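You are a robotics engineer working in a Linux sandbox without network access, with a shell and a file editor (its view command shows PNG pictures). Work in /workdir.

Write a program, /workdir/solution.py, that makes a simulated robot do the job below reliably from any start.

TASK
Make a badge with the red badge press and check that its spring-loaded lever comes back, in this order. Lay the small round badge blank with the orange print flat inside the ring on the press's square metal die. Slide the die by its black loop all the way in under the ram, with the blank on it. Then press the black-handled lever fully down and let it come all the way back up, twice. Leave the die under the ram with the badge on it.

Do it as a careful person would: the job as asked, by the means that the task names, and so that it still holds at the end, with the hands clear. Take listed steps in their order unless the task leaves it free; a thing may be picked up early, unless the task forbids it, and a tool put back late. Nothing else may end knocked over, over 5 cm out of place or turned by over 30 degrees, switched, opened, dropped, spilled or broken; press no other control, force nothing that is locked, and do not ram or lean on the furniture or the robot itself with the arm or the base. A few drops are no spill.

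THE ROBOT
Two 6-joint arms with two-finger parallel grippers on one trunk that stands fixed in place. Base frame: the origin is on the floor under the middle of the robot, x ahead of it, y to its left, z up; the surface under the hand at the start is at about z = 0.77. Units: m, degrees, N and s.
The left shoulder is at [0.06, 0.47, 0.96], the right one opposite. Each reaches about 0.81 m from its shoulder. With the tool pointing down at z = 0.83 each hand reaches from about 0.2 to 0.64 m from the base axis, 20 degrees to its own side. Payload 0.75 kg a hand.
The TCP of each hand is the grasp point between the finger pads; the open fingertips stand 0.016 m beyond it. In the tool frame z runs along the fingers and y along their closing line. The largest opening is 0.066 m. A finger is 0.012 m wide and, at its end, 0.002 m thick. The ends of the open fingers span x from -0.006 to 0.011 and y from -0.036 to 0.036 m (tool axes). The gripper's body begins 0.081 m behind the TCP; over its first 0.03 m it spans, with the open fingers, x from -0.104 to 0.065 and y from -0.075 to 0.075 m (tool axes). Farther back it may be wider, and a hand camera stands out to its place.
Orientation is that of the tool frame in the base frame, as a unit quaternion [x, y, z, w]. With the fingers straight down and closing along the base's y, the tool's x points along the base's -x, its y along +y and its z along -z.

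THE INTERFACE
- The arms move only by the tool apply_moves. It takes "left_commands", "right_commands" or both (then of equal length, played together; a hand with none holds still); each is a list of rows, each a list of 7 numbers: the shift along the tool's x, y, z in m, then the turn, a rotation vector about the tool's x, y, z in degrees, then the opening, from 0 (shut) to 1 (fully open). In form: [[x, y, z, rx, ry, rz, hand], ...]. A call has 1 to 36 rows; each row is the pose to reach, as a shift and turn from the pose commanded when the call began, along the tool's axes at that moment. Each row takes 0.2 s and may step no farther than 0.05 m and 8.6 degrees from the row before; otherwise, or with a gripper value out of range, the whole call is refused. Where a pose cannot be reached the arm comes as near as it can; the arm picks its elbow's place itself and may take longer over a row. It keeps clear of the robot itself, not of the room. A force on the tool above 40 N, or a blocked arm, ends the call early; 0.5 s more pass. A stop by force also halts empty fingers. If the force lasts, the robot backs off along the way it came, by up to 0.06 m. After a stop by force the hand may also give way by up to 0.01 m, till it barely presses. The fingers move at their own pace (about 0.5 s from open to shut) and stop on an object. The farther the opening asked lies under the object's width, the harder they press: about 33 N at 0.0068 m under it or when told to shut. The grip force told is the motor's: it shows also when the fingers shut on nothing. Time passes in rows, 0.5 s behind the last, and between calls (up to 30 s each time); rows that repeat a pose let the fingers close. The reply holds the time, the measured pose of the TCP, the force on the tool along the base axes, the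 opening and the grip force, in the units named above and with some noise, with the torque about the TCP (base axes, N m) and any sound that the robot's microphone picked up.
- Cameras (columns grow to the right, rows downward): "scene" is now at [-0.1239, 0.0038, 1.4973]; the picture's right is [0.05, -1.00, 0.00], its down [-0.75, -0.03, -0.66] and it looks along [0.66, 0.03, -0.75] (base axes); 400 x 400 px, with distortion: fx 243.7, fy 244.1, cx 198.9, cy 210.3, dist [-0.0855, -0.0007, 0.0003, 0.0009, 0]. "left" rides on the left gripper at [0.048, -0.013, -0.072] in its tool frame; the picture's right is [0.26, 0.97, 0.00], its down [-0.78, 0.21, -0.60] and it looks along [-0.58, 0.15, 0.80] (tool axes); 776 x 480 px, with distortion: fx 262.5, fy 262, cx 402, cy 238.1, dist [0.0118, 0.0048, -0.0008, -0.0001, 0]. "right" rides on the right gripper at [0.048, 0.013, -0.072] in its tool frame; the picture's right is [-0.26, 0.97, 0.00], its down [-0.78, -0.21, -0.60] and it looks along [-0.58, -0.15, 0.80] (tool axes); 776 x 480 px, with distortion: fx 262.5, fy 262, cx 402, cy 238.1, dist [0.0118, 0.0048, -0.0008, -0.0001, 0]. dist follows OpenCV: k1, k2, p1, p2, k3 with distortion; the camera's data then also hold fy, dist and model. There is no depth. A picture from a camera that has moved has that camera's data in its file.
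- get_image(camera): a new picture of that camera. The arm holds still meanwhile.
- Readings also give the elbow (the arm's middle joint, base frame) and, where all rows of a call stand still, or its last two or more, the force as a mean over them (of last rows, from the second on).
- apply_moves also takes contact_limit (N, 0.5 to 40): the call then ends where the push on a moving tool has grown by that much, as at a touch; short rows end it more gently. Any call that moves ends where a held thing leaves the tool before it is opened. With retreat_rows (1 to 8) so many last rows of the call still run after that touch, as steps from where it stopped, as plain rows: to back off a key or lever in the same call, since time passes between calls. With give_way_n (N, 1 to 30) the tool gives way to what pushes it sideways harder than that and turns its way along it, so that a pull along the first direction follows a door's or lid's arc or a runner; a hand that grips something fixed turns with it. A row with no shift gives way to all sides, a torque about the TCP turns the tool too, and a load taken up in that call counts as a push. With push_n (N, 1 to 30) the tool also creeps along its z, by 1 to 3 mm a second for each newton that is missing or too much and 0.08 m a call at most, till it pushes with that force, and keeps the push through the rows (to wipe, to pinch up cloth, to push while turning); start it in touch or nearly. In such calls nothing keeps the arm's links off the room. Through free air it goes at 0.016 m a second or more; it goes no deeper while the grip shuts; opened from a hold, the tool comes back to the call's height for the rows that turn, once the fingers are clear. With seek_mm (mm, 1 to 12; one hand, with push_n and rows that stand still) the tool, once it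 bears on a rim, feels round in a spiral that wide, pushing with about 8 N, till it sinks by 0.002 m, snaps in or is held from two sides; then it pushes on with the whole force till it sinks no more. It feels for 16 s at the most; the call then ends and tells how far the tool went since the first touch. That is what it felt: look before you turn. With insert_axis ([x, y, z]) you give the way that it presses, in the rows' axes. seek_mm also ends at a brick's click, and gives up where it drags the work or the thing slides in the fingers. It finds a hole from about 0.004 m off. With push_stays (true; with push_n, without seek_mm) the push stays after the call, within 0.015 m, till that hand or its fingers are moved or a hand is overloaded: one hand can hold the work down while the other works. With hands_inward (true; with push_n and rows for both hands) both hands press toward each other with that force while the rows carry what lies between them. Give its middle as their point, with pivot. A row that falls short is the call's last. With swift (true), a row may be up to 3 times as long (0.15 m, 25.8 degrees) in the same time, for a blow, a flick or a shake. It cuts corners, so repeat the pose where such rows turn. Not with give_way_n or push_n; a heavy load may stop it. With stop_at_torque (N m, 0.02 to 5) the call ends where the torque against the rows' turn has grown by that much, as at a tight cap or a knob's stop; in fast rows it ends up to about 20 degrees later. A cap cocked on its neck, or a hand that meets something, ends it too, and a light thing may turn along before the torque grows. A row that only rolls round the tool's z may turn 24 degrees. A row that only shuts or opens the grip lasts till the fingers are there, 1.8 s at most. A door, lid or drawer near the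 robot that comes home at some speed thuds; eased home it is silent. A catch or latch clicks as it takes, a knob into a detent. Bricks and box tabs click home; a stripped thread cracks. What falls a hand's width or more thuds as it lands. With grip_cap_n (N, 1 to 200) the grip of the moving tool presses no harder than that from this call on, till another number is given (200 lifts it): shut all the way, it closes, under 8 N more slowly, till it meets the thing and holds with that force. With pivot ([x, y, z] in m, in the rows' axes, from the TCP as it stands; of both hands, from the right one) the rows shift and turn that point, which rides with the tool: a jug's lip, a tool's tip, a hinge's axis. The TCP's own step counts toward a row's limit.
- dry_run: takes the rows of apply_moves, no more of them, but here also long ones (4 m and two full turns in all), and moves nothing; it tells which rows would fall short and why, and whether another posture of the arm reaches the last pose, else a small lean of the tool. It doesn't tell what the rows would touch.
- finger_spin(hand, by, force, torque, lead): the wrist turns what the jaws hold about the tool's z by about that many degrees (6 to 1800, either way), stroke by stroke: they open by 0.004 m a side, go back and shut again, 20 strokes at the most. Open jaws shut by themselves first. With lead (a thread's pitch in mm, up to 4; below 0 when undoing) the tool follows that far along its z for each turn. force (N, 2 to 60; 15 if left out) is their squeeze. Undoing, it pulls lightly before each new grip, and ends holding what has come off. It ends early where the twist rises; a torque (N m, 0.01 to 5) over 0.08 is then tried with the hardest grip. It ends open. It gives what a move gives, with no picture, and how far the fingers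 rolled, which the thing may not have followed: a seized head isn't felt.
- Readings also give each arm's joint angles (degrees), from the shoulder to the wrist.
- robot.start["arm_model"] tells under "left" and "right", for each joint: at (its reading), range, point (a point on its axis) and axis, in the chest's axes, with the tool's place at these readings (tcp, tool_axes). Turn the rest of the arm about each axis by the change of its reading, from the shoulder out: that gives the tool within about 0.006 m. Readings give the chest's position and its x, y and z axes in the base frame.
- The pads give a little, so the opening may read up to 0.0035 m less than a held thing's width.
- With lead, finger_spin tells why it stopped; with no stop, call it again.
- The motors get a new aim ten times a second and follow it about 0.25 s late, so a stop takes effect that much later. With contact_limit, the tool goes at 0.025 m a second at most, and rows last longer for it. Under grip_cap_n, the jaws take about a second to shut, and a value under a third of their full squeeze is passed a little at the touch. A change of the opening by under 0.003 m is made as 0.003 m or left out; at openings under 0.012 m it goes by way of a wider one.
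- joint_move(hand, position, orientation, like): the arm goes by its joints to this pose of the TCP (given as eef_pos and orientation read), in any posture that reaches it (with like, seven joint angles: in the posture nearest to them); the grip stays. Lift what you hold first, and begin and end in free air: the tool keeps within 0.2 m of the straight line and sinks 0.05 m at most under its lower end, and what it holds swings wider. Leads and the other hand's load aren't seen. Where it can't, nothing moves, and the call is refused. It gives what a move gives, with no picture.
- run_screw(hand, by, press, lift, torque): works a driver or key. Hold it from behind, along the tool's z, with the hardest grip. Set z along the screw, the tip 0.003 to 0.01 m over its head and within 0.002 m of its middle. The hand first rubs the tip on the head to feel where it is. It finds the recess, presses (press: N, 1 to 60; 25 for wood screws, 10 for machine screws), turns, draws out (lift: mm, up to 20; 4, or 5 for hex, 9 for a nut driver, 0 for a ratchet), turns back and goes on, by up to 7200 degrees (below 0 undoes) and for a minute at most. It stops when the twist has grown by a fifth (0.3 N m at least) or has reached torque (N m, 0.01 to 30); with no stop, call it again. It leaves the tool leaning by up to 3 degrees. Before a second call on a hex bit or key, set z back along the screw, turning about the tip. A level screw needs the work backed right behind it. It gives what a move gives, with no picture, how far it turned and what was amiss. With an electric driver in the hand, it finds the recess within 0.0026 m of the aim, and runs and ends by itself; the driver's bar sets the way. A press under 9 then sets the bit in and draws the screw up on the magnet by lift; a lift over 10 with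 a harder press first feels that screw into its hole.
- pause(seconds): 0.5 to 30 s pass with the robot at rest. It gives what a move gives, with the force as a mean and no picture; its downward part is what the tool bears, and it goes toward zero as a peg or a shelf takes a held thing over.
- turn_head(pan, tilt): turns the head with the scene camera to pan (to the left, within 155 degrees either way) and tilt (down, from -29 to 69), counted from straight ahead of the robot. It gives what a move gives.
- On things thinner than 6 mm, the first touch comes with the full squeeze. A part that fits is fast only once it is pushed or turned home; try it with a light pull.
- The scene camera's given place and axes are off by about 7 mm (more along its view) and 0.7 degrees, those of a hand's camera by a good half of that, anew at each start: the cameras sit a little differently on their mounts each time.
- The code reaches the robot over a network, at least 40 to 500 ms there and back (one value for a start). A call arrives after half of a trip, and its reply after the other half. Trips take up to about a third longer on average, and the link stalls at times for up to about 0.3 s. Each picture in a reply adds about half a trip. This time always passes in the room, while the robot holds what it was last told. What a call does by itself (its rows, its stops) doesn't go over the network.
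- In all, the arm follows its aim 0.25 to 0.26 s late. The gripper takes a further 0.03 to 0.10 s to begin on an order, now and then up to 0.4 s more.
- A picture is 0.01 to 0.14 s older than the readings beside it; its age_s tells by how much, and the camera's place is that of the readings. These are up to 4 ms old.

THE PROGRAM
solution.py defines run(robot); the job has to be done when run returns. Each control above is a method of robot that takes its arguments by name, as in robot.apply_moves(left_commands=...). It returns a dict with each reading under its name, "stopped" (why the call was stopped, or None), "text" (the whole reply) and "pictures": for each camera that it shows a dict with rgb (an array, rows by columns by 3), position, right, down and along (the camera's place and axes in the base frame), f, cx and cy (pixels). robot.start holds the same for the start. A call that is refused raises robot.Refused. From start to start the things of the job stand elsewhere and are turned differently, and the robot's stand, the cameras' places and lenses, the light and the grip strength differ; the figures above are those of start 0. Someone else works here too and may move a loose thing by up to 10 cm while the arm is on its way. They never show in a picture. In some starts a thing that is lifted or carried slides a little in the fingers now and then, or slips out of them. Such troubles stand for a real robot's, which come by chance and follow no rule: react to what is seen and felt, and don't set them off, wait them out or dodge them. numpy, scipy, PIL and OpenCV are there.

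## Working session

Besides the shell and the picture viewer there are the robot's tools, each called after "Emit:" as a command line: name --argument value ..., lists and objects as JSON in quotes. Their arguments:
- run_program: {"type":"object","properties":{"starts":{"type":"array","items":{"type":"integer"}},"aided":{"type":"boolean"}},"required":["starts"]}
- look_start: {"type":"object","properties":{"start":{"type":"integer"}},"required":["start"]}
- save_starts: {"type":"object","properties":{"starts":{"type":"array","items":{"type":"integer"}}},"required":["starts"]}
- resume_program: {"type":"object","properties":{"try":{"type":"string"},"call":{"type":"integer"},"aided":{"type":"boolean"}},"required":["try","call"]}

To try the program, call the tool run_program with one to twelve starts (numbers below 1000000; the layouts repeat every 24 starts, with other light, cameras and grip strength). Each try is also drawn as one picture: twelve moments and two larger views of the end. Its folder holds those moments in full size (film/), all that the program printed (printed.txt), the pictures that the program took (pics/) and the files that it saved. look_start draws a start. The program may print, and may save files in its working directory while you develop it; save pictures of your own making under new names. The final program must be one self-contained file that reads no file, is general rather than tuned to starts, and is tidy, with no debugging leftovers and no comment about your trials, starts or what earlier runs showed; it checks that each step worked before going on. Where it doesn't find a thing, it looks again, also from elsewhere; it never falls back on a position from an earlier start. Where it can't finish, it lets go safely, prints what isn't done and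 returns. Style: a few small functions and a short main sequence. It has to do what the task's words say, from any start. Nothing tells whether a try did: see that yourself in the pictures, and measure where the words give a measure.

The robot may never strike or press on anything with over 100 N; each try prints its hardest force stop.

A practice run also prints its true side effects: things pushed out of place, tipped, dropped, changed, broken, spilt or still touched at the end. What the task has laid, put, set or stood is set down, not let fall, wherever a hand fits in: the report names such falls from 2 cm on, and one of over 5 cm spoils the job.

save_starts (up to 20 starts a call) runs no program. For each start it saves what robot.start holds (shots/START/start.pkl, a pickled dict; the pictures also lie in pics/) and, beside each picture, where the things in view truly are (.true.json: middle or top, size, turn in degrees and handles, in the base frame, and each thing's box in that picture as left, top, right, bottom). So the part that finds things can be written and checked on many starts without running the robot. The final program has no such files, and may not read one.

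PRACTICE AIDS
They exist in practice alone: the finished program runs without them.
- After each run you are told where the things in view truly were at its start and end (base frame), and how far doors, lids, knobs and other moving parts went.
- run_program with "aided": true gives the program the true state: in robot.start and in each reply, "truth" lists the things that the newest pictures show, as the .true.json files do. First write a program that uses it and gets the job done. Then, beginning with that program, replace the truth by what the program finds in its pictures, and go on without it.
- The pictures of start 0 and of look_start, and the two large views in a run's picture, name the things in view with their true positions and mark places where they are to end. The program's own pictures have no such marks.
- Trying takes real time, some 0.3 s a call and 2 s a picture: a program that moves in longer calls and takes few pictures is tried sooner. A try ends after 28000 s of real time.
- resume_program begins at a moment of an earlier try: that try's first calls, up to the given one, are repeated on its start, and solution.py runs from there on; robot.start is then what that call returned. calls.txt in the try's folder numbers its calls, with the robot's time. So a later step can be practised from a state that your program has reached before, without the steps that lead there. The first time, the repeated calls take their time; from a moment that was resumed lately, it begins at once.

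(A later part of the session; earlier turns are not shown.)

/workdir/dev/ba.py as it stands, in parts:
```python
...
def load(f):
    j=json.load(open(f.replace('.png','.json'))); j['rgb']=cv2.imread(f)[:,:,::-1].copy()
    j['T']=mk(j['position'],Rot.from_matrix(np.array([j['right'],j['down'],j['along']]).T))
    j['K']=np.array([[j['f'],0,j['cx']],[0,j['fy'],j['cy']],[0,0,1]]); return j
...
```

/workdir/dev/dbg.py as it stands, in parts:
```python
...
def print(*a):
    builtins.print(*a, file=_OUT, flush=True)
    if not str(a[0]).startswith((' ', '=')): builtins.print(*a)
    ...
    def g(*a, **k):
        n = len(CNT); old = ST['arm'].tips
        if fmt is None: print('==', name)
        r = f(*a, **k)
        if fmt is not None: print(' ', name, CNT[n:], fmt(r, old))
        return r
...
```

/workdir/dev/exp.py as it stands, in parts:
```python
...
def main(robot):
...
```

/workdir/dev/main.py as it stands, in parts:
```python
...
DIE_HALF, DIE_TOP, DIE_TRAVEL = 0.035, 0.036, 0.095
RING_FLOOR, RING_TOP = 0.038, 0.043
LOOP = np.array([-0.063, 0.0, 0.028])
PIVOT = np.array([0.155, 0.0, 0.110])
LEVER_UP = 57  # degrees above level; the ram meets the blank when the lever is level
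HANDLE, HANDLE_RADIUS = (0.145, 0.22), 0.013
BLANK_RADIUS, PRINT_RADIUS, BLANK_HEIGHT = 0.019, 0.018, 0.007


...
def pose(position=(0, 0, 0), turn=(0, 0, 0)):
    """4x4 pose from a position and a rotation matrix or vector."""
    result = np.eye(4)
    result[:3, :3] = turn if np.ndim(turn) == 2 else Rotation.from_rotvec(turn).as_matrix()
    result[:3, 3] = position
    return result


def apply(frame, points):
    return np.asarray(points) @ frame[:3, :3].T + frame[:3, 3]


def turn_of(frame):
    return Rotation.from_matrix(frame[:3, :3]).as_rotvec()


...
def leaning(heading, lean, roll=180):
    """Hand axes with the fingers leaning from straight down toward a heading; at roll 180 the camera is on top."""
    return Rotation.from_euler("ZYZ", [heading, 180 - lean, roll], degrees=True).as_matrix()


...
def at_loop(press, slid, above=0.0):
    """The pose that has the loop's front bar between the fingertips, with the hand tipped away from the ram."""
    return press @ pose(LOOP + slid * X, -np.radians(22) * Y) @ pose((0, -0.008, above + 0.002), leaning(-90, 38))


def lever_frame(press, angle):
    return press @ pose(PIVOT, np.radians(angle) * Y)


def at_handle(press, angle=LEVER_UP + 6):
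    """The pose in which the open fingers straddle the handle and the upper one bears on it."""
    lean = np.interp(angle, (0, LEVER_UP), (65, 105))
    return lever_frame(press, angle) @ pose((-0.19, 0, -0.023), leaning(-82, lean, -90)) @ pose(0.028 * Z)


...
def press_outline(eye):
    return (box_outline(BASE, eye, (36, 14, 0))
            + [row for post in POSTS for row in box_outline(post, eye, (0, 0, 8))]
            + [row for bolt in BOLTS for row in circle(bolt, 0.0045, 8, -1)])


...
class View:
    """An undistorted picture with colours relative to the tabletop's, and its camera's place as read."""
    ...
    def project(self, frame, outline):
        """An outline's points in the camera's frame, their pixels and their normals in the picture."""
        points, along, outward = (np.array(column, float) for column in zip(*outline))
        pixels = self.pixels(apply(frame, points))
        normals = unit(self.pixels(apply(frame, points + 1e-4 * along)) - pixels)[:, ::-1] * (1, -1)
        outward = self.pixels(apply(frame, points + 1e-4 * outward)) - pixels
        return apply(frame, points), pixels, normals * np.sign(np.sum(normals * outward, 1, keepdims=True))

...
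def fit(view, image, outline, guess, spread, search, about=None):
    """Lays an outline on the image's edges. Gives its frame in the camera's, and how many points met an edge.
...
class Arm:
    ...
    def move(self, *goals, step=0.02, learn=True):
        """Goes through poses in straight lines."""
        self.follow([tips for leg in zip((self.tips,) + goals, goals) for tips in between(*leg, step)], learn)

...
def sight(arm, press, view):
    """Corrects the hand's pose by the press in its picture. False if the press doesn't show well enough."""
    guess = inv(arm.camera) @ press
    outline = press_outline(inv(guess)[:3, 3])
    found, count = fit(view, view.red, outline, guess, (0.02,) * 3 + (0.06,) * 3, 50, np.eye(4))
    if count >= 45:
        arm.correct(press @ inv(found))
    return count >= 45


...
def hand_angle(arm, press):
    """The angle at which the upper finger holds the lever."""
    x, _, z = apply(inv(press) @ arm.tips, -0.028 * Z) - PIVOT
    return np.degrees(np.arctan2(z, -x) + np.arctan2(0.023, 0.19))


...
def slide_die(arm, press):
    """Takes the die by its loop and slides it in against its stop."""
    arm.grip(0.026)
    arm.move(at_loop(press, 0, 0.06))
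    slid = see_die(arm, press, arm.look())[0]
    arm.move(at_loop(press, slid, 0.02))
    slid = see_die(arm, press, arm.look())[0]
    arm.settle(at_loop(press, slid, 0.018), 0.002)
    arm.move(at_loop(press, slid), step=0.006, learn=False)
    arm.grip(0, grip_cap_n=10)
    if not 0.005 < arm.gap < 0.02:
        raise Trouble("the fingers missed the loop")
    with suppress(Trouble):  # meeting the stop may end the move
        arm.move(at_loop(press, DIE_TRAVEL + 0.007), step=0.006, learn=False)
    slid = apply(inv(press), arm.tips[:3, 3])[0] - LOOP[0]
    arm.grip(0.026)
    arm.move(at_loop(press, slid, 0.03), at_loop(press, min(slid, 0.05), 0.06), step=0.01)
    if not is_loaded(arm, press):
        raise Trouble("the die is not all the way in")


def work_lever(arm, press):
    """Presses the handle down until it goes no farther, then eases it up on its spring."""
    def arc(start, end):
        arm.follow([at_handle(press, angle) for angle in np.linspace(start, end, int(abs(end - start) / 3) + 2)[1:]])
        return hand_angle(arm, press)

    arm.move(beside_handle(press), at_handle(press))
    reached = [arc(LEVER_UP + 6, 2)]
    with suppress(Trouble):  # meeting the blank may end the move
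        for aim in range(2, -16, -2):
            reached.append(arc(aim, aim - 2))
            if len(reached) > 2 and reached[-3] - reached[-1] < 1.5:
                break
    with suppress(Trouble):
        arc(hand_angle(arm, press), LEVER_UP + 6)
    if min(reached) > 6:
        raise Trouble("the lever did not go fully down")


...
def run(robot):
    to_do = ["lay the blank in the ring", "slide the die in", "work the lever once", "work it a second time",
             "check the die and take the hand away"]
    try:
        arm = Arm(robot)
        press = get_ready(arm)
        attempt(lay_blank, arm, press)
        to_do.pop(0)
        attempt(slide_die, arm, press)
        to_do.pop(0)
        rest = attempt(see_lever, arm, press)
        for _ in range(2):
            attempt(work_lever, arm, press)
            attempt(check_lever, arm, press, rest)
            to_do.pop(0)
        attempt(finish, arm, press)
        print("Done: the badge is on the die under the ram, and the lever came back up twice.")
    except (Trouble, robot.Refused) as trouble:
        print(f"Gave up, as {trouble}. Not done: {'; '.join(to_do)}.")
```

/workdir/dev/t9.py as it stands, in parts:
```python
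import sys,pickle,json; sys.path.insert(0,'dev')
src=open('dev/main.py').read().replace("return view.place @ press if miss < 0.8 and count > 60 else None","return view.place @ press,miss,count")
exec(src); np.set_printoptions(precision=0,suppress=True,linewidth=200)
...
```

```bash
cd /workdir && awk '/== see_lever|== work_lever/{f=1} f' runs/009_start7/debug.txt | cut -c1-200 | head -70
```

```text
== work_lever
   t 124 tips [ 54.8 -24.8 287.4] gap 66.0 F [-20.  17.   2.] TRUE slid 95.0 lever -0.0 blank [94.  1. 41.] tilt 0 
   t 130 tips [-21.  -28.6 122.7] gap 66.0 F [ 4.  1. 14.] TRUE slid 95.0 lever 44.3 blank [94.  1. 41.] tilt 0 
  hand_angle [] 14.0
   t 132 tips [-20.8 -29.1 114.5] gap 66.0 F [-1.  4. 14.] TRUE slid 95.0 lever 46.3 blank [94.  1. 41.] tilt 0 
  hand_angle [] 11.6
   t 133 tips [-20.4 -31.1 109.3] gap 66.0 F [ 2.  1. 14.] TRUE slid 95.0 lever 47.9 blank [94.  1. 41.] tilt 0 
  hand_angle [] 9.9
   t 134 tips [-20.1 -31.8 103. ] gap 66.0 F [ 1.  1. 16.] TRUE slid 95.0 lever 49.8 blank [94.  1. 41.] tilt 0 
  hand_angle [] 7.9
   t 135 tips [-18.9 -32.8  98.4] gap 66.0 F [ 5. -3. 14.] TRUE slid 95.0 lever 51.4 blank [94.  1. 41.] tilt 0 
  hand_angle [] 6.3
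   t 136 tips [-18.  -33.6  91.5] gap 66.0 F [ 0.  2. 16.] TRUE slid 95.0 lever 53.5 blank [94.  1. 41.] tilt 0 
  hand_angle [] 4.0
   t 137 tips [-17.1 -34.   86.9] gap 66.0 F [-4.  4. 18.] TRUE slid 95.0 lever 55.0 blank [94.  1. 41.] tilt 0 
  hand_angle [] 2.5
   t 138 tips [-14.7 -35.7  85.4] gap 66.0 F [-14.  11.  23.] TRUE slid 95.0 lever 55.7 blank [95.  1. 41.] tilt 1 
  hand_angle [] 1.8
   t 140 tips [-11.8 -37.6  86.2] gap 66.0 F [-14.  14.  24.] TRUE slid 95.0 lever 56.0 blank [95.  1. 41.] tilt 0 
  hand_angle [] 1.8
  hand_angle [] 1.8
   t 148 tips [ 53.  -25.3 282.3] gap 66.0 F [-20.  16.   2.] TRUE slid 94.4 lever -0.0 blank [94.4  0.  41. ] tilt 0 
   t 149 tips [ 57.  -25.3 285.9] gap 66.0 F [-20.  15.   2.] TRUE slid 94.4 lever -0.0 blank [94.4  0.  41. ] tilt 0 
  hand_angle [] 65.7
   t 150 tips [ 58.1 -25.3 285.8] gap 66.0 F [-19.  15.   3.] TRUE slid 94.4 lever -0.0 blank [94.4  0.  41. ] tilt 0 
   t 156 tips [ -3.6  52.6 348.2] gap 66.0 F [ 17. -11.  -4.] TRUE slid 94.4 lever -0.0 blank [94.4  0.  41. ] tilt 0 
 look #14 left
  sight [66] True jump [  6.5 -13.8   0. ] tips [  3.   38.9 348.3] turn [-2.2  0.9  6.2]
  see_lever [66] 58.5
== work_lever
   t 164 tips [ 55.6 -26.4 284.4] gap 66.0 F [-20.  16.   1.] TRUE slid 94.4 lever -0.0 blank [94.4  0.  41. ] tilt 0 
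   t 171 tips [-21.6 -29.6 118.7] gap 66.0 F [ 9. -4. 14.] TRUE slid 94.4 lever 44.0 blank [94.4  0.  41. ] tilt 0 
  hand_angle [] 12.8
   t 172 tips [-23.  -29.9 107.9] gap 66.0 F [-10.  12.  16.] TRUE slid 94.4 lever 46.6 blank [94.4  0.  41. ] tilt 0 
  hand_angle [] 9.6
   t 173 tips [-20.5 -32.6 106.2] gap 66.0 F [ 5. -2. 15.] TRUE slid 94.4 lever 47.4 blank [94.4  0.  41. ] tilt 0 
  hand_angle [] 8.9
   t 174 tips [-20. -33. 100.] gap 66.0 F [ 5. -1. 15.] TRUE slid 94.4 lever 49.4 blank [94.4  0.  41. ] tilt 0 
  hand_angle [] 6.9
   t 175 tips [-19.3 -34.2  93. ] gap 66.0 F [ 4. -2. 15.] TRUE slid 94.4 lever 51.7 blank [94.4  0.  41. ] tilt 0 
  hand_angle [] 4.6
   t 176 tips [-18.2 -33.7  86. ] gap 66.0 F [ 1.  1. 15.] TRUE slid 94.4 lever 54.0 blank [94.4  0.  41. ] tilt 0 
  hand_angle [] 2.4
   t 178 tips [-16.9 -35.3  82.8] gap 66.0 F [-8.  5. 19.] TRUE slid 94.4 lever 55.2 blank [94.4  0.  41. ] tilt 1 
  hand_angle [] 1.2
   t 179 tips [-15.2 -36.7  82.2] gap 66.0 F [-12.  10.  22.] TRUE slid 94.6 lever 55.8 blank [95.6  0.  41. ] tilt 1 
  hand_angle [] 0.9
   t 180 tips [-12.1 -38.8  82.7] gap 66.0 F [-14.  11.  25.] TRUE slid 94.8 lever 56.0 blank [95.8  0.  41. ] tilt 0 
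  hand_angle [] 0.8
  hand_angle [] 0.8
   t 188 tips [ 57.  -25.1 279.6] gap 66.0 F [-22.  15.   2.] TRUE slid 94.2 lever -0.0 blank [95.2  0.  41. ] tilt 0 
  hand_angle [] 64.8
   t 189 tips [ 57.3 -25.1 279.8] gap 66.0 F [-20.  13.   2.] TRUE slid 94.2 lever -0.0 blank [95.2  0.  41. ] tilt 0 
   t 195 tips [ -3.8  51.  343.6] gap 66.0 F [ 19. -11.  -4.] TRUE slid 94.2 lever -0.0 blank [95.2  0.  41. ] tilt 0 
 look #15 left
  sight [71] True jump [  4.7 -14.8   0.7] tips [  1.   36.3 344.4] turn [-2.4  0.7 10.4]
  see_lever [71] 58.5
== is_loaded
   t 204 tips [ 44.4  66.1 141.7] gap 66.0 F [-18.  12.  -0.] TRUE slid 94.2 lever -0.0 blank [95.2  0.  41. ] tilt 0 
   t 206 tips [ 52.2  70.5 110.2] gap 66.0 F [-21.  14.   0.] TRUE slid 94.2 lever -0.0 blank [95.2  0.  41. ] tilt 0 
 look #16 left
  sight [84] True jump [-14.2  -2.8  -4.7] tips [ 38.1  67.5 105.5] turn [-2.4  0.6  9.3]
  see_die [84, 31] [93.5  0.4  1.2]
  see_disc [35, 35] (array([94.5,  0.8, 50.3]), True)
  ring_offset [84, 31, 35, 35] [0.9 0.4 4.1]
   t 212 tips [  3.2 150.2 203.3] gap 66.0 F [14. -9. -3.] TRUE slid 94.2 lever -0.0 blank [95.2  0.  41. ] tilt 0 
Done: the badge is on the die under the ram, and the lever came back up twice.
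```

```bash
cd /workdir && cat > dev/t15.py <<'EOF'
# compare single-start and multi-start press fits on logged looks
import sys,pickle,glob,time,cv2,numpy as np
sys.path.insert(0,'dev')
from main import *
np.set_printoptions(precision=1,suppress=True,linewidth=200)
for r in sys.argv[1:]:
    L=pickle.load(open(f'runs/{r}/log.pkl','rb'))
    print(r)
    for i,(_,e) in enumerate(L):
        if e['camera']!='left' or e['mount'] is None: continue
        v=View(e['picture']); press=e['press']; g=inv(e['tips']@e['mount'])@press
        ol=press_outline(inv(g)[:3,3]); out=[]
        t0=time.time()
        for t in (0*Y,0.07*Y,-0.07*Y,0.07*X,-0.07*X):
            found,c=fit(v,v.red,ol,g@pose(turn=t),(0.02,)*3+(0.06,)*3,50,np.eye(4))
            tips=inv(found)@inv(e['mount'])
            te=np.degrees(turn_of(pose(turn=(press@tips)[:3,:3]@e['read'][:3,:3].T)))
            out.append((c,tips[:3,3]*1000,te))
        b=max(out,key=lambda o:o[0])
        px=v.project(g,ol)[1]; vis=np.sum((px>0).all(1)&(px<(776,480)).all(1))
        print(i,vis,len(ol),[round(o[0]) for o in out],out[0][1],out[0][2],'best',b[1]-out[0][1],b[2]-out[0][2],f'{time.time()-t0:.1f}')
EOF
python3 dev/t15.py 009_start22 009_start16 009_start2 009_start7
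```

```text
009_start22
2 133 164 [94, 95, 94, 94, 94] [ -2.1 151.6 188.9] [ 1.1 -1.6 -3. ] best [-1.6 -0.1 -0.6] [-0.1 -0.3  0.2] 0.1
3 133 164 [48, 46, 48, 31, 49] [152.4 201.7  71.9] [ 1.  -0.8 -3.7] best [1.4 1.5 3.5] [ 0.5  0.3 -0.4] 0.1
4 45 164 [13, 15, 12, 10, 13] [150.8 201.9  19.2] [ 1.  -1.2 -3. ] best [-3.1 -1.2  1.3] [ 0.8 -0.9  1.2] 0.1
5 106 164 [64, 78, 78, 64, 79] [-8.4  7.7 64.9] [-3.6 -1.8 -2.9] best [ 2.4 -4.7  3.1] [ 4.6  0.1 -0.1] 0.1
6 108 164 [61, 70, 70, 58, 70] [-0.5 -1.2 60.9] [-5.1 -1.7 -3. ] best [ 3.4 -6.   1.4] [ 5.8  0.2 -0.1] 0.1
7 109 164 [62, 64, 66, 58, 67] [13.2 -6.  58. ] [-2.4 -1.6 -3.1] best [-2.3 -3.   0.1] [2.9 0.2 0. ] 0.1
8 111 164 [71, 70, 60, 60, 71] [ 3.4 -6.9 59.5] [ 0.4 -1.6 -3. ] best [0. 0. 0.] [0. 0. 0.] 0.1
9 105 164 [65, 66, 65, 65, 66] [ 3.6 -5.1 50.2] [ 0.7 -1.7 -2.9] best [ 0.1 -0.3  0.1] [ 0.4 -0.  -0. ] 0.1
10 120 164 [76, 76, 66, 78, 75] [ 0.1  0.1 79.2] [ 1.2 -1.8 -3. ] best [-0.   0.3 -0.1] [-0.2  0.   0. ] 0.1
11 161 164 [110, 85, 111, 111, 110] [-87.4  -8.   88.7] [ 1.3 -1.9 -3. ] best [ 0.   0.1 -0. ] [-0. -0. -0.] 0.1
12 141 164 [94, 96, 94, 95, 95] [-70.7  -8.   48.3] [ 1.2 -1.8 -3.1] best [-0. -0. -0.] [ 0. -0.  0.] 0.1
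13 124 164 [76, 76, 76, 76, 76] [ 49.9  71.1 100.4] [ 1.5 -2.1 -2.7] best [-0.6 -0.1  0.1] [ 0.1 -0.2  0.1] 0.1
14 164 164 [84, 84, 84, 84, 83] [ -1.8  48.2 333.2] [ 2.  -2.  -1.2] best [ 7.5 -2.7  2.6] [ 0.6  1.3 -0.3] 0.1
15 164 164 [76, 76, 75, 76, 76] [  1.7  44.4 332.4] [ 2.  -1.8  0.5] best [0. 0. 0.] [0. 0. 0.] 0.1
16 164 164 [65, 14, 65, 65, 20] [  9.4  32.7 331. ] [ 1.7 -1.8  6.1] best [0. 0. 0.] [0. 0. 0.] 0.1
17 125 164 [77, 77, 77, 77, 78] [ 44.6  76.5 100. ] [ 0.9 -1.8  4.6] best [-0.  -0.1  0.1] [ 0.1 -0.   0. ] 0.1
009_start16
2 137 164 [99, 96, 97, 98, 98] [ -1.  152.5 189.4] [-2.3 -1.5  2.5] best [0. 0. 0.] [0. 0. 0.] 0.1
3 145 164 [67, 67, 36, 67, 67] [114.   84.2  66.1] [-2.3 -1.5  2.7] best [0. 0. 0.] [0. 0. 0.] 0.1
4 93 164 [33, 27, 29, 24, 28] [111.8  85.6  18.7] [-2.4 -1.3  2.4] best [0. 0. 0.] [0. 0. 0.] 0.1
5 115 164 [77, 75, 77, 67, 77] [ 0.2  0.9 66.6] [-2.2 -1.2  2.5] best [ 0.  -0.1  0.1] [ 0.1  0.  -0. ] 0.1
6 116 164 [71, 73, 71, 70, 71] [ 3.3 -6.2 58.9] [-2.2 -1.2  2.5] best [-0.  -0.2 -0. ] [ 0.2 -0.1 -0. ] 0.1
7 98 164 [64, 64, 64, 61, 64] [ 2.5 -7.1 47.5] [-1.5 -1.2  2.5] best [ 0.  -0.4  0. ] [ 0.5 -0.  -0. ] 0.1
8 127 164 [83, 82, 83, 84, 84] [-0.7  0.2 80.4] [-2.  -1.1  2.5] best [ 0.   0.1 -0. ] [-0.1 -0.  -0. ] 0.1
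9 161 164 [99, 98, 99, 100, 99] [-87.1  -9.2  89.8] [-1.7 -0.7  2.3] best [ 0.   0.1 -0. ] [-0.  0. -0.] 0.1
10 142 164 [84, 84, 85, 84, 84] [-68.9  -7.2  48.1] [-1.3 -0.5  2.5] best [-0. -0.  0.] [ 0.  0. -0.] 0.1
11 152 164 [79, 79, 80, 79, 79] [ 53.4  68.2 114. ] [-0.8 -0.8  2.7] best [ 0.3  0.  -0. ] [-0.   0.1 -0.1] 0.1
13 137 164 [105, 106, 104, 105, 105] [ -0.4 153.1 189.5] [-1.8 -1.3  2.4] best [-1.7  0.  -0.8] [-0.1 -0.3  0.2] 0.1
14 158 164 [92, 93, 92, 92, 93] [-88.4 -10.5  83.3] [-1.8 -0.7  2.2] best [-0.  -0.1  0. ] [0.1 0.  0. ] 0.1
15 143 164 [77, 77, 77, 77, 77] [-51.5  -5.8  44.9] [-1.4 -0.7  2.4] best [0. 0. 0.] [0. 0. 0.] 0.1
16 124 164 [69, 71, 70, 67, 72] [49.1 71.4 97. ] [-0.7 -1.1  2.9] best [-0.3 -0.4  0.5] [ 0.3 -0.   0.1] 0.1
17 164 164 [84, 82, 86, 83, 86] [ -4.2  50.9 323.5] [1.5 2.9 1.3] best [ 2.5 -3.7  1.9] [ 0.7  0.4 -0. ] 0.1
18 164 164 [76, 75, 77, 65, 77] [ -1.8  49.5 331.7] [1.7 3.1 1.1] best [13.  -3.1  3. ] [ 0.7  2.1 -0.5] 0.1
19 164 164 [77, 74, 78, 64, 77] [  0.9  48.2 330.9] [2.  3.4 1.1] best [11.6 -3.   2.9] [ 0.7  1.9 -0.5] 0.1
20 130 164 [84, 84, 84, 83, 45] [ 53.   71.3 108. ] [-0.8 -1.   3.1] best [ 0.3 -0.   0. ] [ 0.   0.1 -0. ] 0.1
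009_start2
2 120 164 [85, 85, 85, 87, 85] [  0.9 149.7 189.3] [ 3.3 -2.6 -5.3] best [-0.4  0.5 -0.8] [-0.2 -0.1  0.1] 0.1
3 105 164 [56, 54, 45, 46, 55] [48.7 89.8 80. ] [ 0.7 -2.7 -6. ] best [0. 0. 0.] [0. 0. 0.] 0.1
4 80 164 [11, 7, 5, 5, 9] [35.2 89.  23.8] [ 1.3 -1.3 -7.3] best [0. 0. 0.] [0. 0. 0.] 0.1
5 102 164 [68, 68, 69, 68, 68] [-1.6 -1.2 67.3] [ 2.4 -3.  -5.8] best [ 0.1 -0.   0. ] [0. 0. 0.] 0.1
6 101 164 [66, 66, 66, 65, 65] [ 2.8 -7.4 59.2] [ 3.1 -3.2 -5.9] best [0. 0. 0.] [0. 0. 0.] 0.1
7 89 164 [59, 59, 59, 59, 60] [ 2.9 -6.5 48.1] [ 2.9 -3.1 -5.9] best [ 0.1 -0.3  0. ] [ 0.3  0.  -0. ] 0.1
8 118 164 [76, 74, 76, 76, 75] [ 0.2  1.2 76.7] [ 2.6 -3.1 -5.8] best [-0.   0.2 -0. ] [-0.1 -0.   0. ] 0.1
9 154 164 [92, 92, 92, 91, 92] [-88.5 -11.2  89.8] [ 2.6 -3.2 -6.1] best [0.  0.  0.1] [-0.  0. -0.] 0.1
10 135 164 [77, 68, 77, 77, 77] [-70.9 -10.   48.2] [ 1.7 -2.8 -6.6] best [ 0.  -0.   0.1] [ 0.  0. -0.] 0.1
11 119 164 [60, 62, 61, 61, 63] [52.8 78.8 96. ] [ 2.6 -2.6 -5.6] best [-1.6 -1.1  1.2] [ 0.7 -0.3  0.3] 0.1
12 164 164 [66, 66, 65, 65, 66] [ -4.8  40.2 337.2] [ 3.  -4.1 -4. ] best [0. 0. 0.] [0. 0. 0.] 0.1
13 163 164 [71, 72, 71, 71, 69] [ -4.8  49.  332.1] [ 3.4 -4.2 -4. ] best [-15.1   2.3  -2.8] [-0.4 -2.3  0.6] 0.1
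14 164 164 [73, 72, 72, 73, 74] [ -0.9  50.5 329.8] [ 3.4 -4.3 -3.9] best [ 2.7 -5.3  2.4] [ 1.   0.6 -0.1] 0.1
15 121 164 [63, 60, 64, 65, 63] [53.6 80.  94.9] [ 3.4 -3.5 -4.9] best [ 0.4  0.4 -0.4] [-0.2  0.1 -0.1] 0.1
009_start7
2 128 164 [91, 91, 91, 91, 91] [  1.2 150.6 186.7] [-2.4  0.7  0.5] best [1.6 0.1 0.4] [ 0.   0.3 -0.2] 0.1
3 112 164 [48, 50, 43, 23, 48] [106.3 152.7  65.3] [-2.5  0.8  0.8] best [-1.  -0.1 -0.5] [-0.1 -0.4  0.3] 0.1
4 53 164 [1, 1, 1, 3, 0] [ 98.8 156.3  14.7] [-1.9  0.7  0.7] best [ 0.1  0.6 -7.3] [-4.7  0.  -0.1] 0.1
5 35 164 [10, 10, 9, 9, 9] [ 25.9 185.5  21. ] [-2.5  1.4  0.2] best [0. 0. 0.] [0. 0. 0.] 0.1
6 104 164 [73, 72, 73, 72, 73] [-1.9  3.2 64. ] [-2.3  1.3  0.4] best [ 0.1 -0.   0. ] [ 0.  0. -0.] 0.1
7 111 164 [67, 66, 58, 67, 64] [ 4.9 -6.5 58.9] [-2.3  1.3  0.4] best [-0.1  0.1 -0. ] [-0.1 -0.  -0. ] 0.1
8 98 164 [59, 59, 59, 58, 59] [ 4.  -7.  47.9] [-1.9  1.2  0.3] best [0. 0. 0.] [0. 0. 0.] 0.1
9 117 164 [74, 68, 65, 74, 72] [-1.3 -0.2 77.4] [-2.3  1.3  0.3] best [0. 0. 0.] [0. 0. 0.] 0.1
10 161 164 [96, 97, 96, 96, 96] [-83.   -5.7  86.4] [-1.6  1.4  0.8] best [-0.1 -0.1 -0.1] [ 0.  -0.1  0. ] 0.1
11 142 164 [87, 90, 87, 90, 87] [-68.4  -8.9  50.3] [-1.9  1.3  0.9] best [-0.  0. -0.] [-0. -0.  0.] 0.1
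12 151 164 [81, 81, 83, 83, 81] [ 49.5  67.1 123.6] [-2.2  1.  -0.1] best [-0.   0.2 -0.2] [-0.1 -0.  -0. ] 0.1
13 164 164 [80, 78, 81, 77, 78] [  5.   61.  356.1] [-1.9  1.2  1.4] best [11.5 -4.2  3.1] [ 0.9  1.8 -0.4] 0.1
14 164 164 [66, 22, 64, 67, 22] [  3.   38.9 348.3] [-2.2  0.9  6.2] best [-4.9  6.  -1.9] [-1.1 -0.7 -0. ] 0.1
15 164 164 [71, 72, 69, 69, 70] [  1.   36.3 344.4] [-2.4  0.7 10.4] best [-11.5   2.6  -2.6] [-0.8 -1.7  0.4] 0.1
16 134 164 [84, 78, 84, 84, 83] [ 38.1  67.5 105.5] [-2.4  0.6  9.3] best [ 0.3  0.  -0. ] [-0.   0.1 -0. ] 0.1
```

```bash
cd /workdir && cat > dev/t16.py <<'EOF'
# robustness of sight strategies under perturbed guesses
import sys,pickle,glob,time,cv2,numpy as np
sys.path.insert(0,'dev')
from main import *
from multiprocessing import Pool
np.set_printoptions(precision=1,suppress=True,linewidth=200)
cv2.setNumThreads(1)
def F(v,g,turn=0.06,search=50,shift=0.02):
    return fit(v,v.red,press_outline(inv(g)[:3,3]),g,(shift,)*3+(turn,)*3,search,np.eye(4))
def best(l): return max(l,key=lambda o:o[1])
S={'one':lambda v,g:F(v,g),
 'tight':lambda v,g:F(v,g,0.015),
 'two':lambda v,g:best([F(v,g),F(v,g,0.015)]),
 'three':lambda v,g:best([F(v,g,0.1),F(v,g,0.03),F(v,g,0.01)]),
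 'shifts':lambda v,g:best([F(v,pose(s)@g,0.03) for s in 0.008*np.array([0*X,X,-X,Y,-Y,Z,-Z])]),
 'shifts6':lambda v,g:best([F(v,pose(s)@g,0.06) for s in 0.008*np.array([0*X,X,-X,Y,-Y,Z,-Z])]),
 'shifts.15':lambda v,g:best([F(v,pose(s)@g,0.015) for s in 0.008*np.array([0*X,X,-X,Y,-Y,Z,-Z])]),
}
def job(r):
    L=pickle.load(open(f'runs/{r}/log.pkl','rb')); rng=np.random.default_rng(0); res=[]
    for i,(_,e) in enumerate(L):
        if e['camera']!='left' or e['mount'] is None: continue
        v=View(e['picture']); press=e['press']; g=inv(e['tips']@e['mount'])@press
        ref,c=best([F(v,g@pose(turn=t)) for t in (0*Y,0.07*Y,-0.07*Y,0.07*X,-0.07*X)])
        if c<45: continue
        tips=inv(ref)@inv(e['mount'])
        kind='lever' if tips[2,3]>0.25 else 'high' if tips[2,3]>0.14 else 'hover' if tips[1,3]>0.08 else 'near'
        for k in range(6):
            p=pose(tips[:3,3]+rng.normal(size=3)*0.006,(pose(turn=rng.normal(size=3)*0.02)@tips)[:3,:3])
            g=inv(p@e['mount'])
            for n,s in S.items():
                f,c2=s(v,g); t=inv(f)@inv(e['mount'])
                res.append((kind,n,c2>=45,norm((t-tips)[:3,3])*1000,np.degrees(norm(turn_of(inv(t)@tips)))))
    return res
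if __name__=='__main__':
    with Pool(4) as p: R=sum(p.map(job,sys.argv[1:]),[])
    for kind in ('near','hover','high','lever'):
        for n in S:
            a=np.array([r[2:] for r in R if r[0]==kind and r[1]==n],float); ok=a[:,0]>0
            print(kind,n,len(a),'rejected',int((~ok).sum()),'bad',int((ok&(a[:,1]>3)).sum()),'med/90/max',np.percentile(a[ok,1],(50,90,100)),np.percentile(a[ok,2],(50,90,100)))
EOF
nproc; time OMP_NUM_THREADS=1 OPENBLAS_NUM_THREADS=1 python3 dev/t16.py 009_start22 009_start16 009_start2 009_start7 008_start8 008_start11
```

```text
2
near one 378 rejected 9 bad 17 med/90/max [ 0.2  0.7 37.5] [0.1 0.5 4.6]
near tight 378 rejected 11 bad 27 med/90/max [ 0.5  1.8 41.1] [0.4 1.  2.9]
near two 378 rejected 6 bad 17 med/90/max [ 0.2  0.9 37.5] [0.1 0.6 4.1]
near three 378 rejected 6 bad 18 med/90/max [ 0.2  0.9 23.3] [0.1 0.5 6.5]
near shifts 378 rejected 0 bad 5 med/90/max [ 0.2  0.7 14.9] [0.1 0.4 1.4]
near shifts6 378 rejected 0 bad 7 med/90/max [ 0.1  0.5 14.7] [0.1 0.3 3.4]
near shifts.15 378 rejected 0 bad 13 med/90/max [ 0.5  1.5 15.1] [0.4 1.  3. ]
hover one 30 rejected 10 bad 5 med/90/max [ 0.6 16.5 26.7] [0.2 2.9 5.4]
hover tight 30 rejected 8 bad 8 med/90/max [ 2.1  8.7 23. ] [0.4 1.9 2.5]
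hover two 30 rejected 7 bad 4 med/90/max [ 0.9  9.1 26.7] [0.2 0.9 5.4]
hover three 30 rejected 7 bad 3 med/90/max [ 1.   7.7 26.8] [0.2 0.7 2.7]
hover shifts 30 rejected 3 bad 5 med/90/max [ 0.9  3.2 40.3] [0.3 0.8 2.5]
hover shifts6 30 rejected 4 bad 5 med/90/max [ 0.5  3.3 16.6] [0.2 1.4 4.7]
hover shifts.15 30 rejected 4 bad 9 med/90/max [ 2.1  8.2 12.9] [0.5 1.4 2.1]
high one 36 rejected 0 bad 5 med/90/max [1.5 4.5 6.4] [0.3 0.8 1.3]
high tight 36 rejected 0 bad 9 med/90/max [2.4 4.6 8. ] [0.5 0.9 1.4]
high two 36 rejected 0 bad 5 med/90/max [1.5 4.5 8. ] [0.3 0.7 1.4]
high three 36 rejected 0 bad 6 med/90/max [1.6 4.  8.8] [0.3 0.8 1.6]
high shifts 36 rejected 0 bad 5 med/90/max [1.4 4.4 5.6] [0.3 0.8 1.1]
high shifts6 36 rejected 0 bad 6 med/90/max [1.5 4.3 6. ] [0.3 0.8 1.3]
high shifts.15 36 rejected 0 bad 9 med/90/max [2.3 4.6 7.8] [0.5 0.9 1.3]
lever one 96 rejected 0 bad 48 med/90/max [3.1 7.1 8.8] [0.5 1.1 1.5]
lever tight 96 rejected 0 bad 76 med/90/max [ 5.6  9.6 21.9] [1.  1.6 3.6]
lever two 96 rejected 0 bad 58 med/90/max [ 3.7  7.8 21.9] [0.6 1.3 3.6]
lever three 96 rejected 0 bad 60 med/90/max [ 4.3  8.  24.8] [0.7 1.4 4.1]
lever shifts 96 rejected 0 bad 54 med/90/max [ 3.5  7.4 14.9] [0.6 1.3 2.5]
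lever shifts6 96 rejected 0 bad 52 med/90/max [3.3 6.9 9. ] [0.6 1.1 1.5]
lever shifts.15 96 rejected 0 bad 75 med/90/max [ 5.6  9.5 21.8] [1.  1.6 3.6]
real	3m12.104s
user	5m41.398s
sys	0m24.871s
```

```bash
cd /workdir && cp dev/main.py dev/main_v2.py && python3 - <<'EOF'
s=open('dev/main.py').read()
def rep(a,b):
    global s
    assert s.count(a)==1,(s.count(a),a)
    s=s.replace(a,b)
rep("LOOP = np.array([-0.063, 0.0, 0.028])","LOOP = np.array([-0.059, 0.0, 0.028])")
rep('''HANDLE, HANDLE_RADIUS = (0.145, 0.22), 0.013
''','''HANDLE, HANDLE_RADIUS = (0.145, 0.22), 0.013
STRADDLE = np.array([-0.2, 0.0, -0.023])  # the middle between the fingers while the upper one bears on the handle
''')
rep('''    """The pose in which the open fingers straddle the handle and the upper one bears on it."""
    lean = np.interp(angle, (0, LEVER_UP), (65, 105))
    return lever_frame(press, angle) @ pose((-0.19, 0, -0.023), leaning(-82, lean, -90)) @ pose(0.028 * Z)
''','''    """The aim of the open fingers astride the handle: below its arc, so that they push down and don't drag the press."""
    lean = np.interp(angle, (0, LEVER_UP), (65, 105))
    sink = np.interp(angle, (LEVER_UP - 6, LEVER_UP), (0.04, 0))
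    return pose(-sink * Z) @ lever_frame(press, angle) @ pose(STRADDLE, leaning(-82, lean, -90)) @ pose(0.028 * Z)
''')
rep('''    return np.degrees(np.arctan2(z, -x) + np.arctan2(0.023, 0.19))''','''    return np.degrees(np.arctan2(z, -x) - np.arctan2(STRADDLE[2], -STRADDLE[0]))''')
rep('''    found, count = fit(view, view.red, outline, guess, (0.02,) * 3 + (0.06,) * 3, 50, np.eye(4))
    if count >= 45:''','''    fits = [fit(view, view.red, outline, pose(0.008 * way) @ guess, (0.02,) * 3 + (0.04,) * 3, 50, np.eye(4))
            for way in (0 * X, X, -X, Y, -Y, Z, -Z)]
    most = max(count for _, count in fits)
    found, count = next(item for item in fits if item[1] > most - 3)
    if count >= 45:''')
rep('''    with suppress(Trouble):  # meeting the stop may end the move
        arm.move(at_loop(press, DIE_TRAVEL + 0.007), step=0.006, learn=False)
    slid = apply(inv(press), arm.tips[:3, 3])[0] - LOOP[0]
''','''    for _ in range(2):
        with suppress(Trouble):  # meeting the stop, or the loop settling in the grip, may end the move
            arm.move(at_loop(press, DIE_TRAVEL + 0.003), step=0.006, learn=False)
        slid = apply(inv(press), arm.tips[:3, 3])[0] - LOOP[0]
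        if slid > DIE_TRAVEL - 0.01:
            break
''')
rep('''np.linspace(start, end, int(abs(end - start) / 3) + 2)[1:]])''','''np.linspace(start, end, int(abs(end - start) / 2) + 1)[1:]])''')
rep('''    reached = [arc(LEVER_UP + 6, 2)]''','''    reached = [arc(LEVER_UP + 6, 14)]''')
rep('''range(2, -16, -2)''','''range(14, -20, -2)''')
rep('''        arc(hand_angle(arm, press), LEVER_UP + 6)''','''        arc(hand_angle(arm, press) + 6, LEVER_UP + 6)''')
open('dev/main.py','w').write(s)
EOF
cat dev/main.py dev/dbg.py > solution.py; sed -n 1,60p dev/t14.py
```

```text
import sys,pickle,numpy as np
sys.path.insert(0,'dev')
from main import *
np.set_printoptions(precision=0,suppress=True,linewidth=200)
ch=Chain(pickle.load(open('shots/2/start.pkl','rb')))
def go(goals):
    q=ch.inverse(goals[0]@pose(-TIP),np.radians((45,25,75,10,45,160))); Q=[q]
    for a,b in zip(goals,goals[1:]):
        for T in between(a,b,0.01): q=ch.inverse(T@pose(-TIP),q); Q.append(q)
    Q=np.degrees(Q); return f'{Q.min(0)} {Q.max(0)} step {np.abs(np.diff(Q,axis=0)).max():.0f}'
for px in (0.47,0.52):
  for py in (-0.05,0,0.05):
    P=pose((px,py,TABLE)); r=lambda h,l,ro:P@pose((0.06,0.2,h),leaning(-70,l,ro))
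    print(px,py,'flip',go([from_above(apply(P,(0.06,0.2,0.02))),r(0.04,40,180),r(0.04,40,270),r(0.045,55,360),r(0.045,70,360),r(0.09,55,360),r(0.11,40,270),r(0.13,40,180),lookout(P)]))
    print('      looks',go([lookout(P,p) for p in [(0,0.15,0.19),(0,0.29,0.19),(-0.02,0.04,0.11),(0.1,0.2,0.15),(-0.08,0.22,0.15),(0.04,0.13,0.13),(0,0,0.05),(0,0.11,0.02),(0,0.35,0.007)]]))
    print('      loop',go([from_above(apply(P,(0,0,0.08))),at_loop(P,0,0.06),at_loop(P,0),at_loop(P,0.102),at_loop(P,0.1,0.03)]))
```

```bash
cd /workdir && python3 - <<'EOF'
s=open('dev/main.py').read()
a='if len(reached) > 2 and reached[-3] - reached[-1] < 1.5:'
assert a in s
s=s.replace(a,'if len(reached) > 3 and reached[-4] - reached[-1] < 1.5:')
open('dev/main.py','w').write(s)
EOF
cat dev/main.py dev/dbg.py > solution.py
```

```text
(no output)
```

Emit:
run_program --starts '[7,22,1,3]' --aided true

```text
start 7: the program ran to its end; ended at 224 s after 103 calls; force stops 1, the hardest at 40 N; side effects: none; picture: runs/010_start7/film.png
truly, at the start (base frame, m): badge blank middle [0.615, 0.105, 0.774], turned 77.0 degrees; badge die top [0.52, -0.05, 0.806], turned -90.0 degrees; badge die middle [0.514, -0.05, 0.798], slid to 0.0 (shut 0.0, open 0.095); badge press lever middle [0.609, -0.05, 0.955], turned to -0.0 degrees (shut 0.0, open 60.0)
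truly, at the end (base frame, m): badge blank middle [0.606, -0.038, 0.811], turned 54.0 degrees; badge die top [0.605, -0.039, 0.806], turned -96.0 degrees; badge die middle [0.599, -0.038, 0.798], slid to 0.0941 (shut 0.0, open 0.095); badge press lever middle [0.599, -0.038, 0.955], turned to -0.0 degrees (shut 0.0, open 60.0); badge press middle [0.566, -0.035, 0.832], turned -96.0 degrees
truly, parts that move: badge die slides from 0 (shut) to 95 (open) mm: 0 at the start, 0 to 95 on the way, 94.1 at the end; badge press lever turns from 0 (shut) to 60 (open) degrees: -0 at the start, -0 to 56.2 on the way, -0 at the end
Done: the badge is on the die under the ram, and the lever came back up twice.

start 22: the program ran to its end; ended at 180 s after 85 calls; force stops 2, the hardest at 40 N; side effects: none; picture: runs/010_start22/film.png
truly, at the start (base frame, m): badge blank middle [0.666, 0.209, 0.774], turned -75.0 degrees; badge die top [0.52, 0.0, 0.806], turned -90.0 degrees; badge die middle [0.514, 0.0, 0.798], slid to 0.0 (shut 0.0, open 0.095); badge press lever middle [0.609, 0.0, 0.955], turned to -0.0 degrees (shut 0.0, open 60.0); taper candle middle [0.683, -0.405, 1.103], turned 90.0 degrees
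truly, at the end (base frame, m): badge blank middle [0.609, 0.006, 0.811], turned -102.0 degrees; badge die top [0.609, 0.006, 0.806], turned -93.0 degrees; badge die middle [0.603, 0.006, 0.798], slid to 0.0931 (shut 0.0, open 0.095); badge press lever middle [0.605, 0.006, 0.955], turned to -0.0 degrees (shut 0.0, open 60.0); badge press middle [0.571, 0.008, 0.832], turned -93.0 degrees; taper candle middle [0.683, -0.405, 1.103], turned 90.0 degrees
truly, parts that move: badge die slides from 0 (shut) to 95 (open) mm: 0 at the start, 0 to 95 on the way, 93.1 at the end; badge press lever turns from 0 (shut) to 60 (open) degrees: -0 at the start, -0 to 56.2 on the way, -0 at the end
Done: the badge is on the die under the ram, and the lever came back up twice.

start 1: the program ran to its end; ended at 181 s after 83 calls; force stops 2, the hardest at 40 N; side effects: none; picture: runs/010_start1/film.png
truly, at the start (base frame, m): badge blank middle [0.589, 0.192, 0.774], turned -153.0 degrees; badge die top [0.47, 0.05, 0.806], turned -90.0 degrees; badge die middle [0.464, 0.05, 0.798], slid to 0.0 (shut 0.0, open 0.095); badge press lever middle [0.559, 0.05, 0.955], turned to -0.0 degrees (shut 0.0, open 60.0); taper candle middle [0.633, -0.355, 1.103], turned 90.0 degrees; taper candle middle [0.73, -0.34, 1.148], turned 90.0 degrees; taper candle middle [0.744, -0.437, 1.103], turned 90.0 degrees
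truly, at the end (base frame, m): badge blank middle [0.559, 0.057, 0.811], turned -177.0 degrees; badge die top [0.559, 0.057, 0.806], turned -94.0 degrees; badge die middle [0.553, 0.057, 0.798], slid to 0.0938 (shut 0.0, open 0.095); badge press lever middle [0.554, 0.057, 0.955], turned to -0.0 degrees (shut 0.0, open 60.0); badge press middle [0.52, 0.06, 0.832], turned -94.0 degrees; taper candle middle [0.633, -0.355, 1.103], turned 90.0 degrees; taper candle middle [0.73, -0.34, 1.148], turned 90.0 degrees; taper candle middle [0.744, -0.437, 1.103], turned 90.0 degrees
truly, parts that move: badge die slides from 0 (shut) to 95 (open) mm: 0 at the start, 0 to 95 on the way, 93.8 at the end; badge press lever turns from 0 (shut) to 60 (open) degrees: -0 at the start, -0 to 56 on the way, -0 at the end
Done: the badge is on the die under the ram, and the lever came back up twice.

start 3: the program ran to its end; ended at 201 s after 97 calls; force stops 1, the hardest at 40 N; side effects: none; picture: runs/010_start3/film.png
truly, at the start (base frame, m): badge blank middle [0.594, 0.197, 0.774], turned -30.0 degrees; badge die top [0.47, 0.0, 0.806], turned -90.0 degrees; badge die middle [0.464, 0.0, 0.798], slid to 0.0 (shut 0.0, open 0.095); badge press lever middle [0.559, 0.0, 0.955], turned to -0.0 degrees (shut 0.0, open 60.0)
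truly, at the end (base frame, m): badge blank middle [0.552, 0.016, 0.811], turned -61.0 degrees; badge die top [0.551, 0.015, 0.806], turned -98.0 degrees; badge die middle [0.546, 0.016, 0.798], slid to 0.0937 (shut 0.0, open 0.095); badge press lever middle [0.546, 0.016, 0.955], turned to -0.0 degrees (shut 0.0, open 60.0); badge press middle [0.513, 0.021, 0.832], turned -98.0 degrees
truly, parts that move: badge die slides from 0 (shut) to 95 (open) mm: 0 at the start, 0 to 95 on the way, 93.7 at the end; badge press lever turns from 0 (shut) to 60 (open) degrees: -0 at the start, -0 to 56.4 on the way, -0 at the end
Done: the badge is on the die under the ram, and the lever came back up twice.
```

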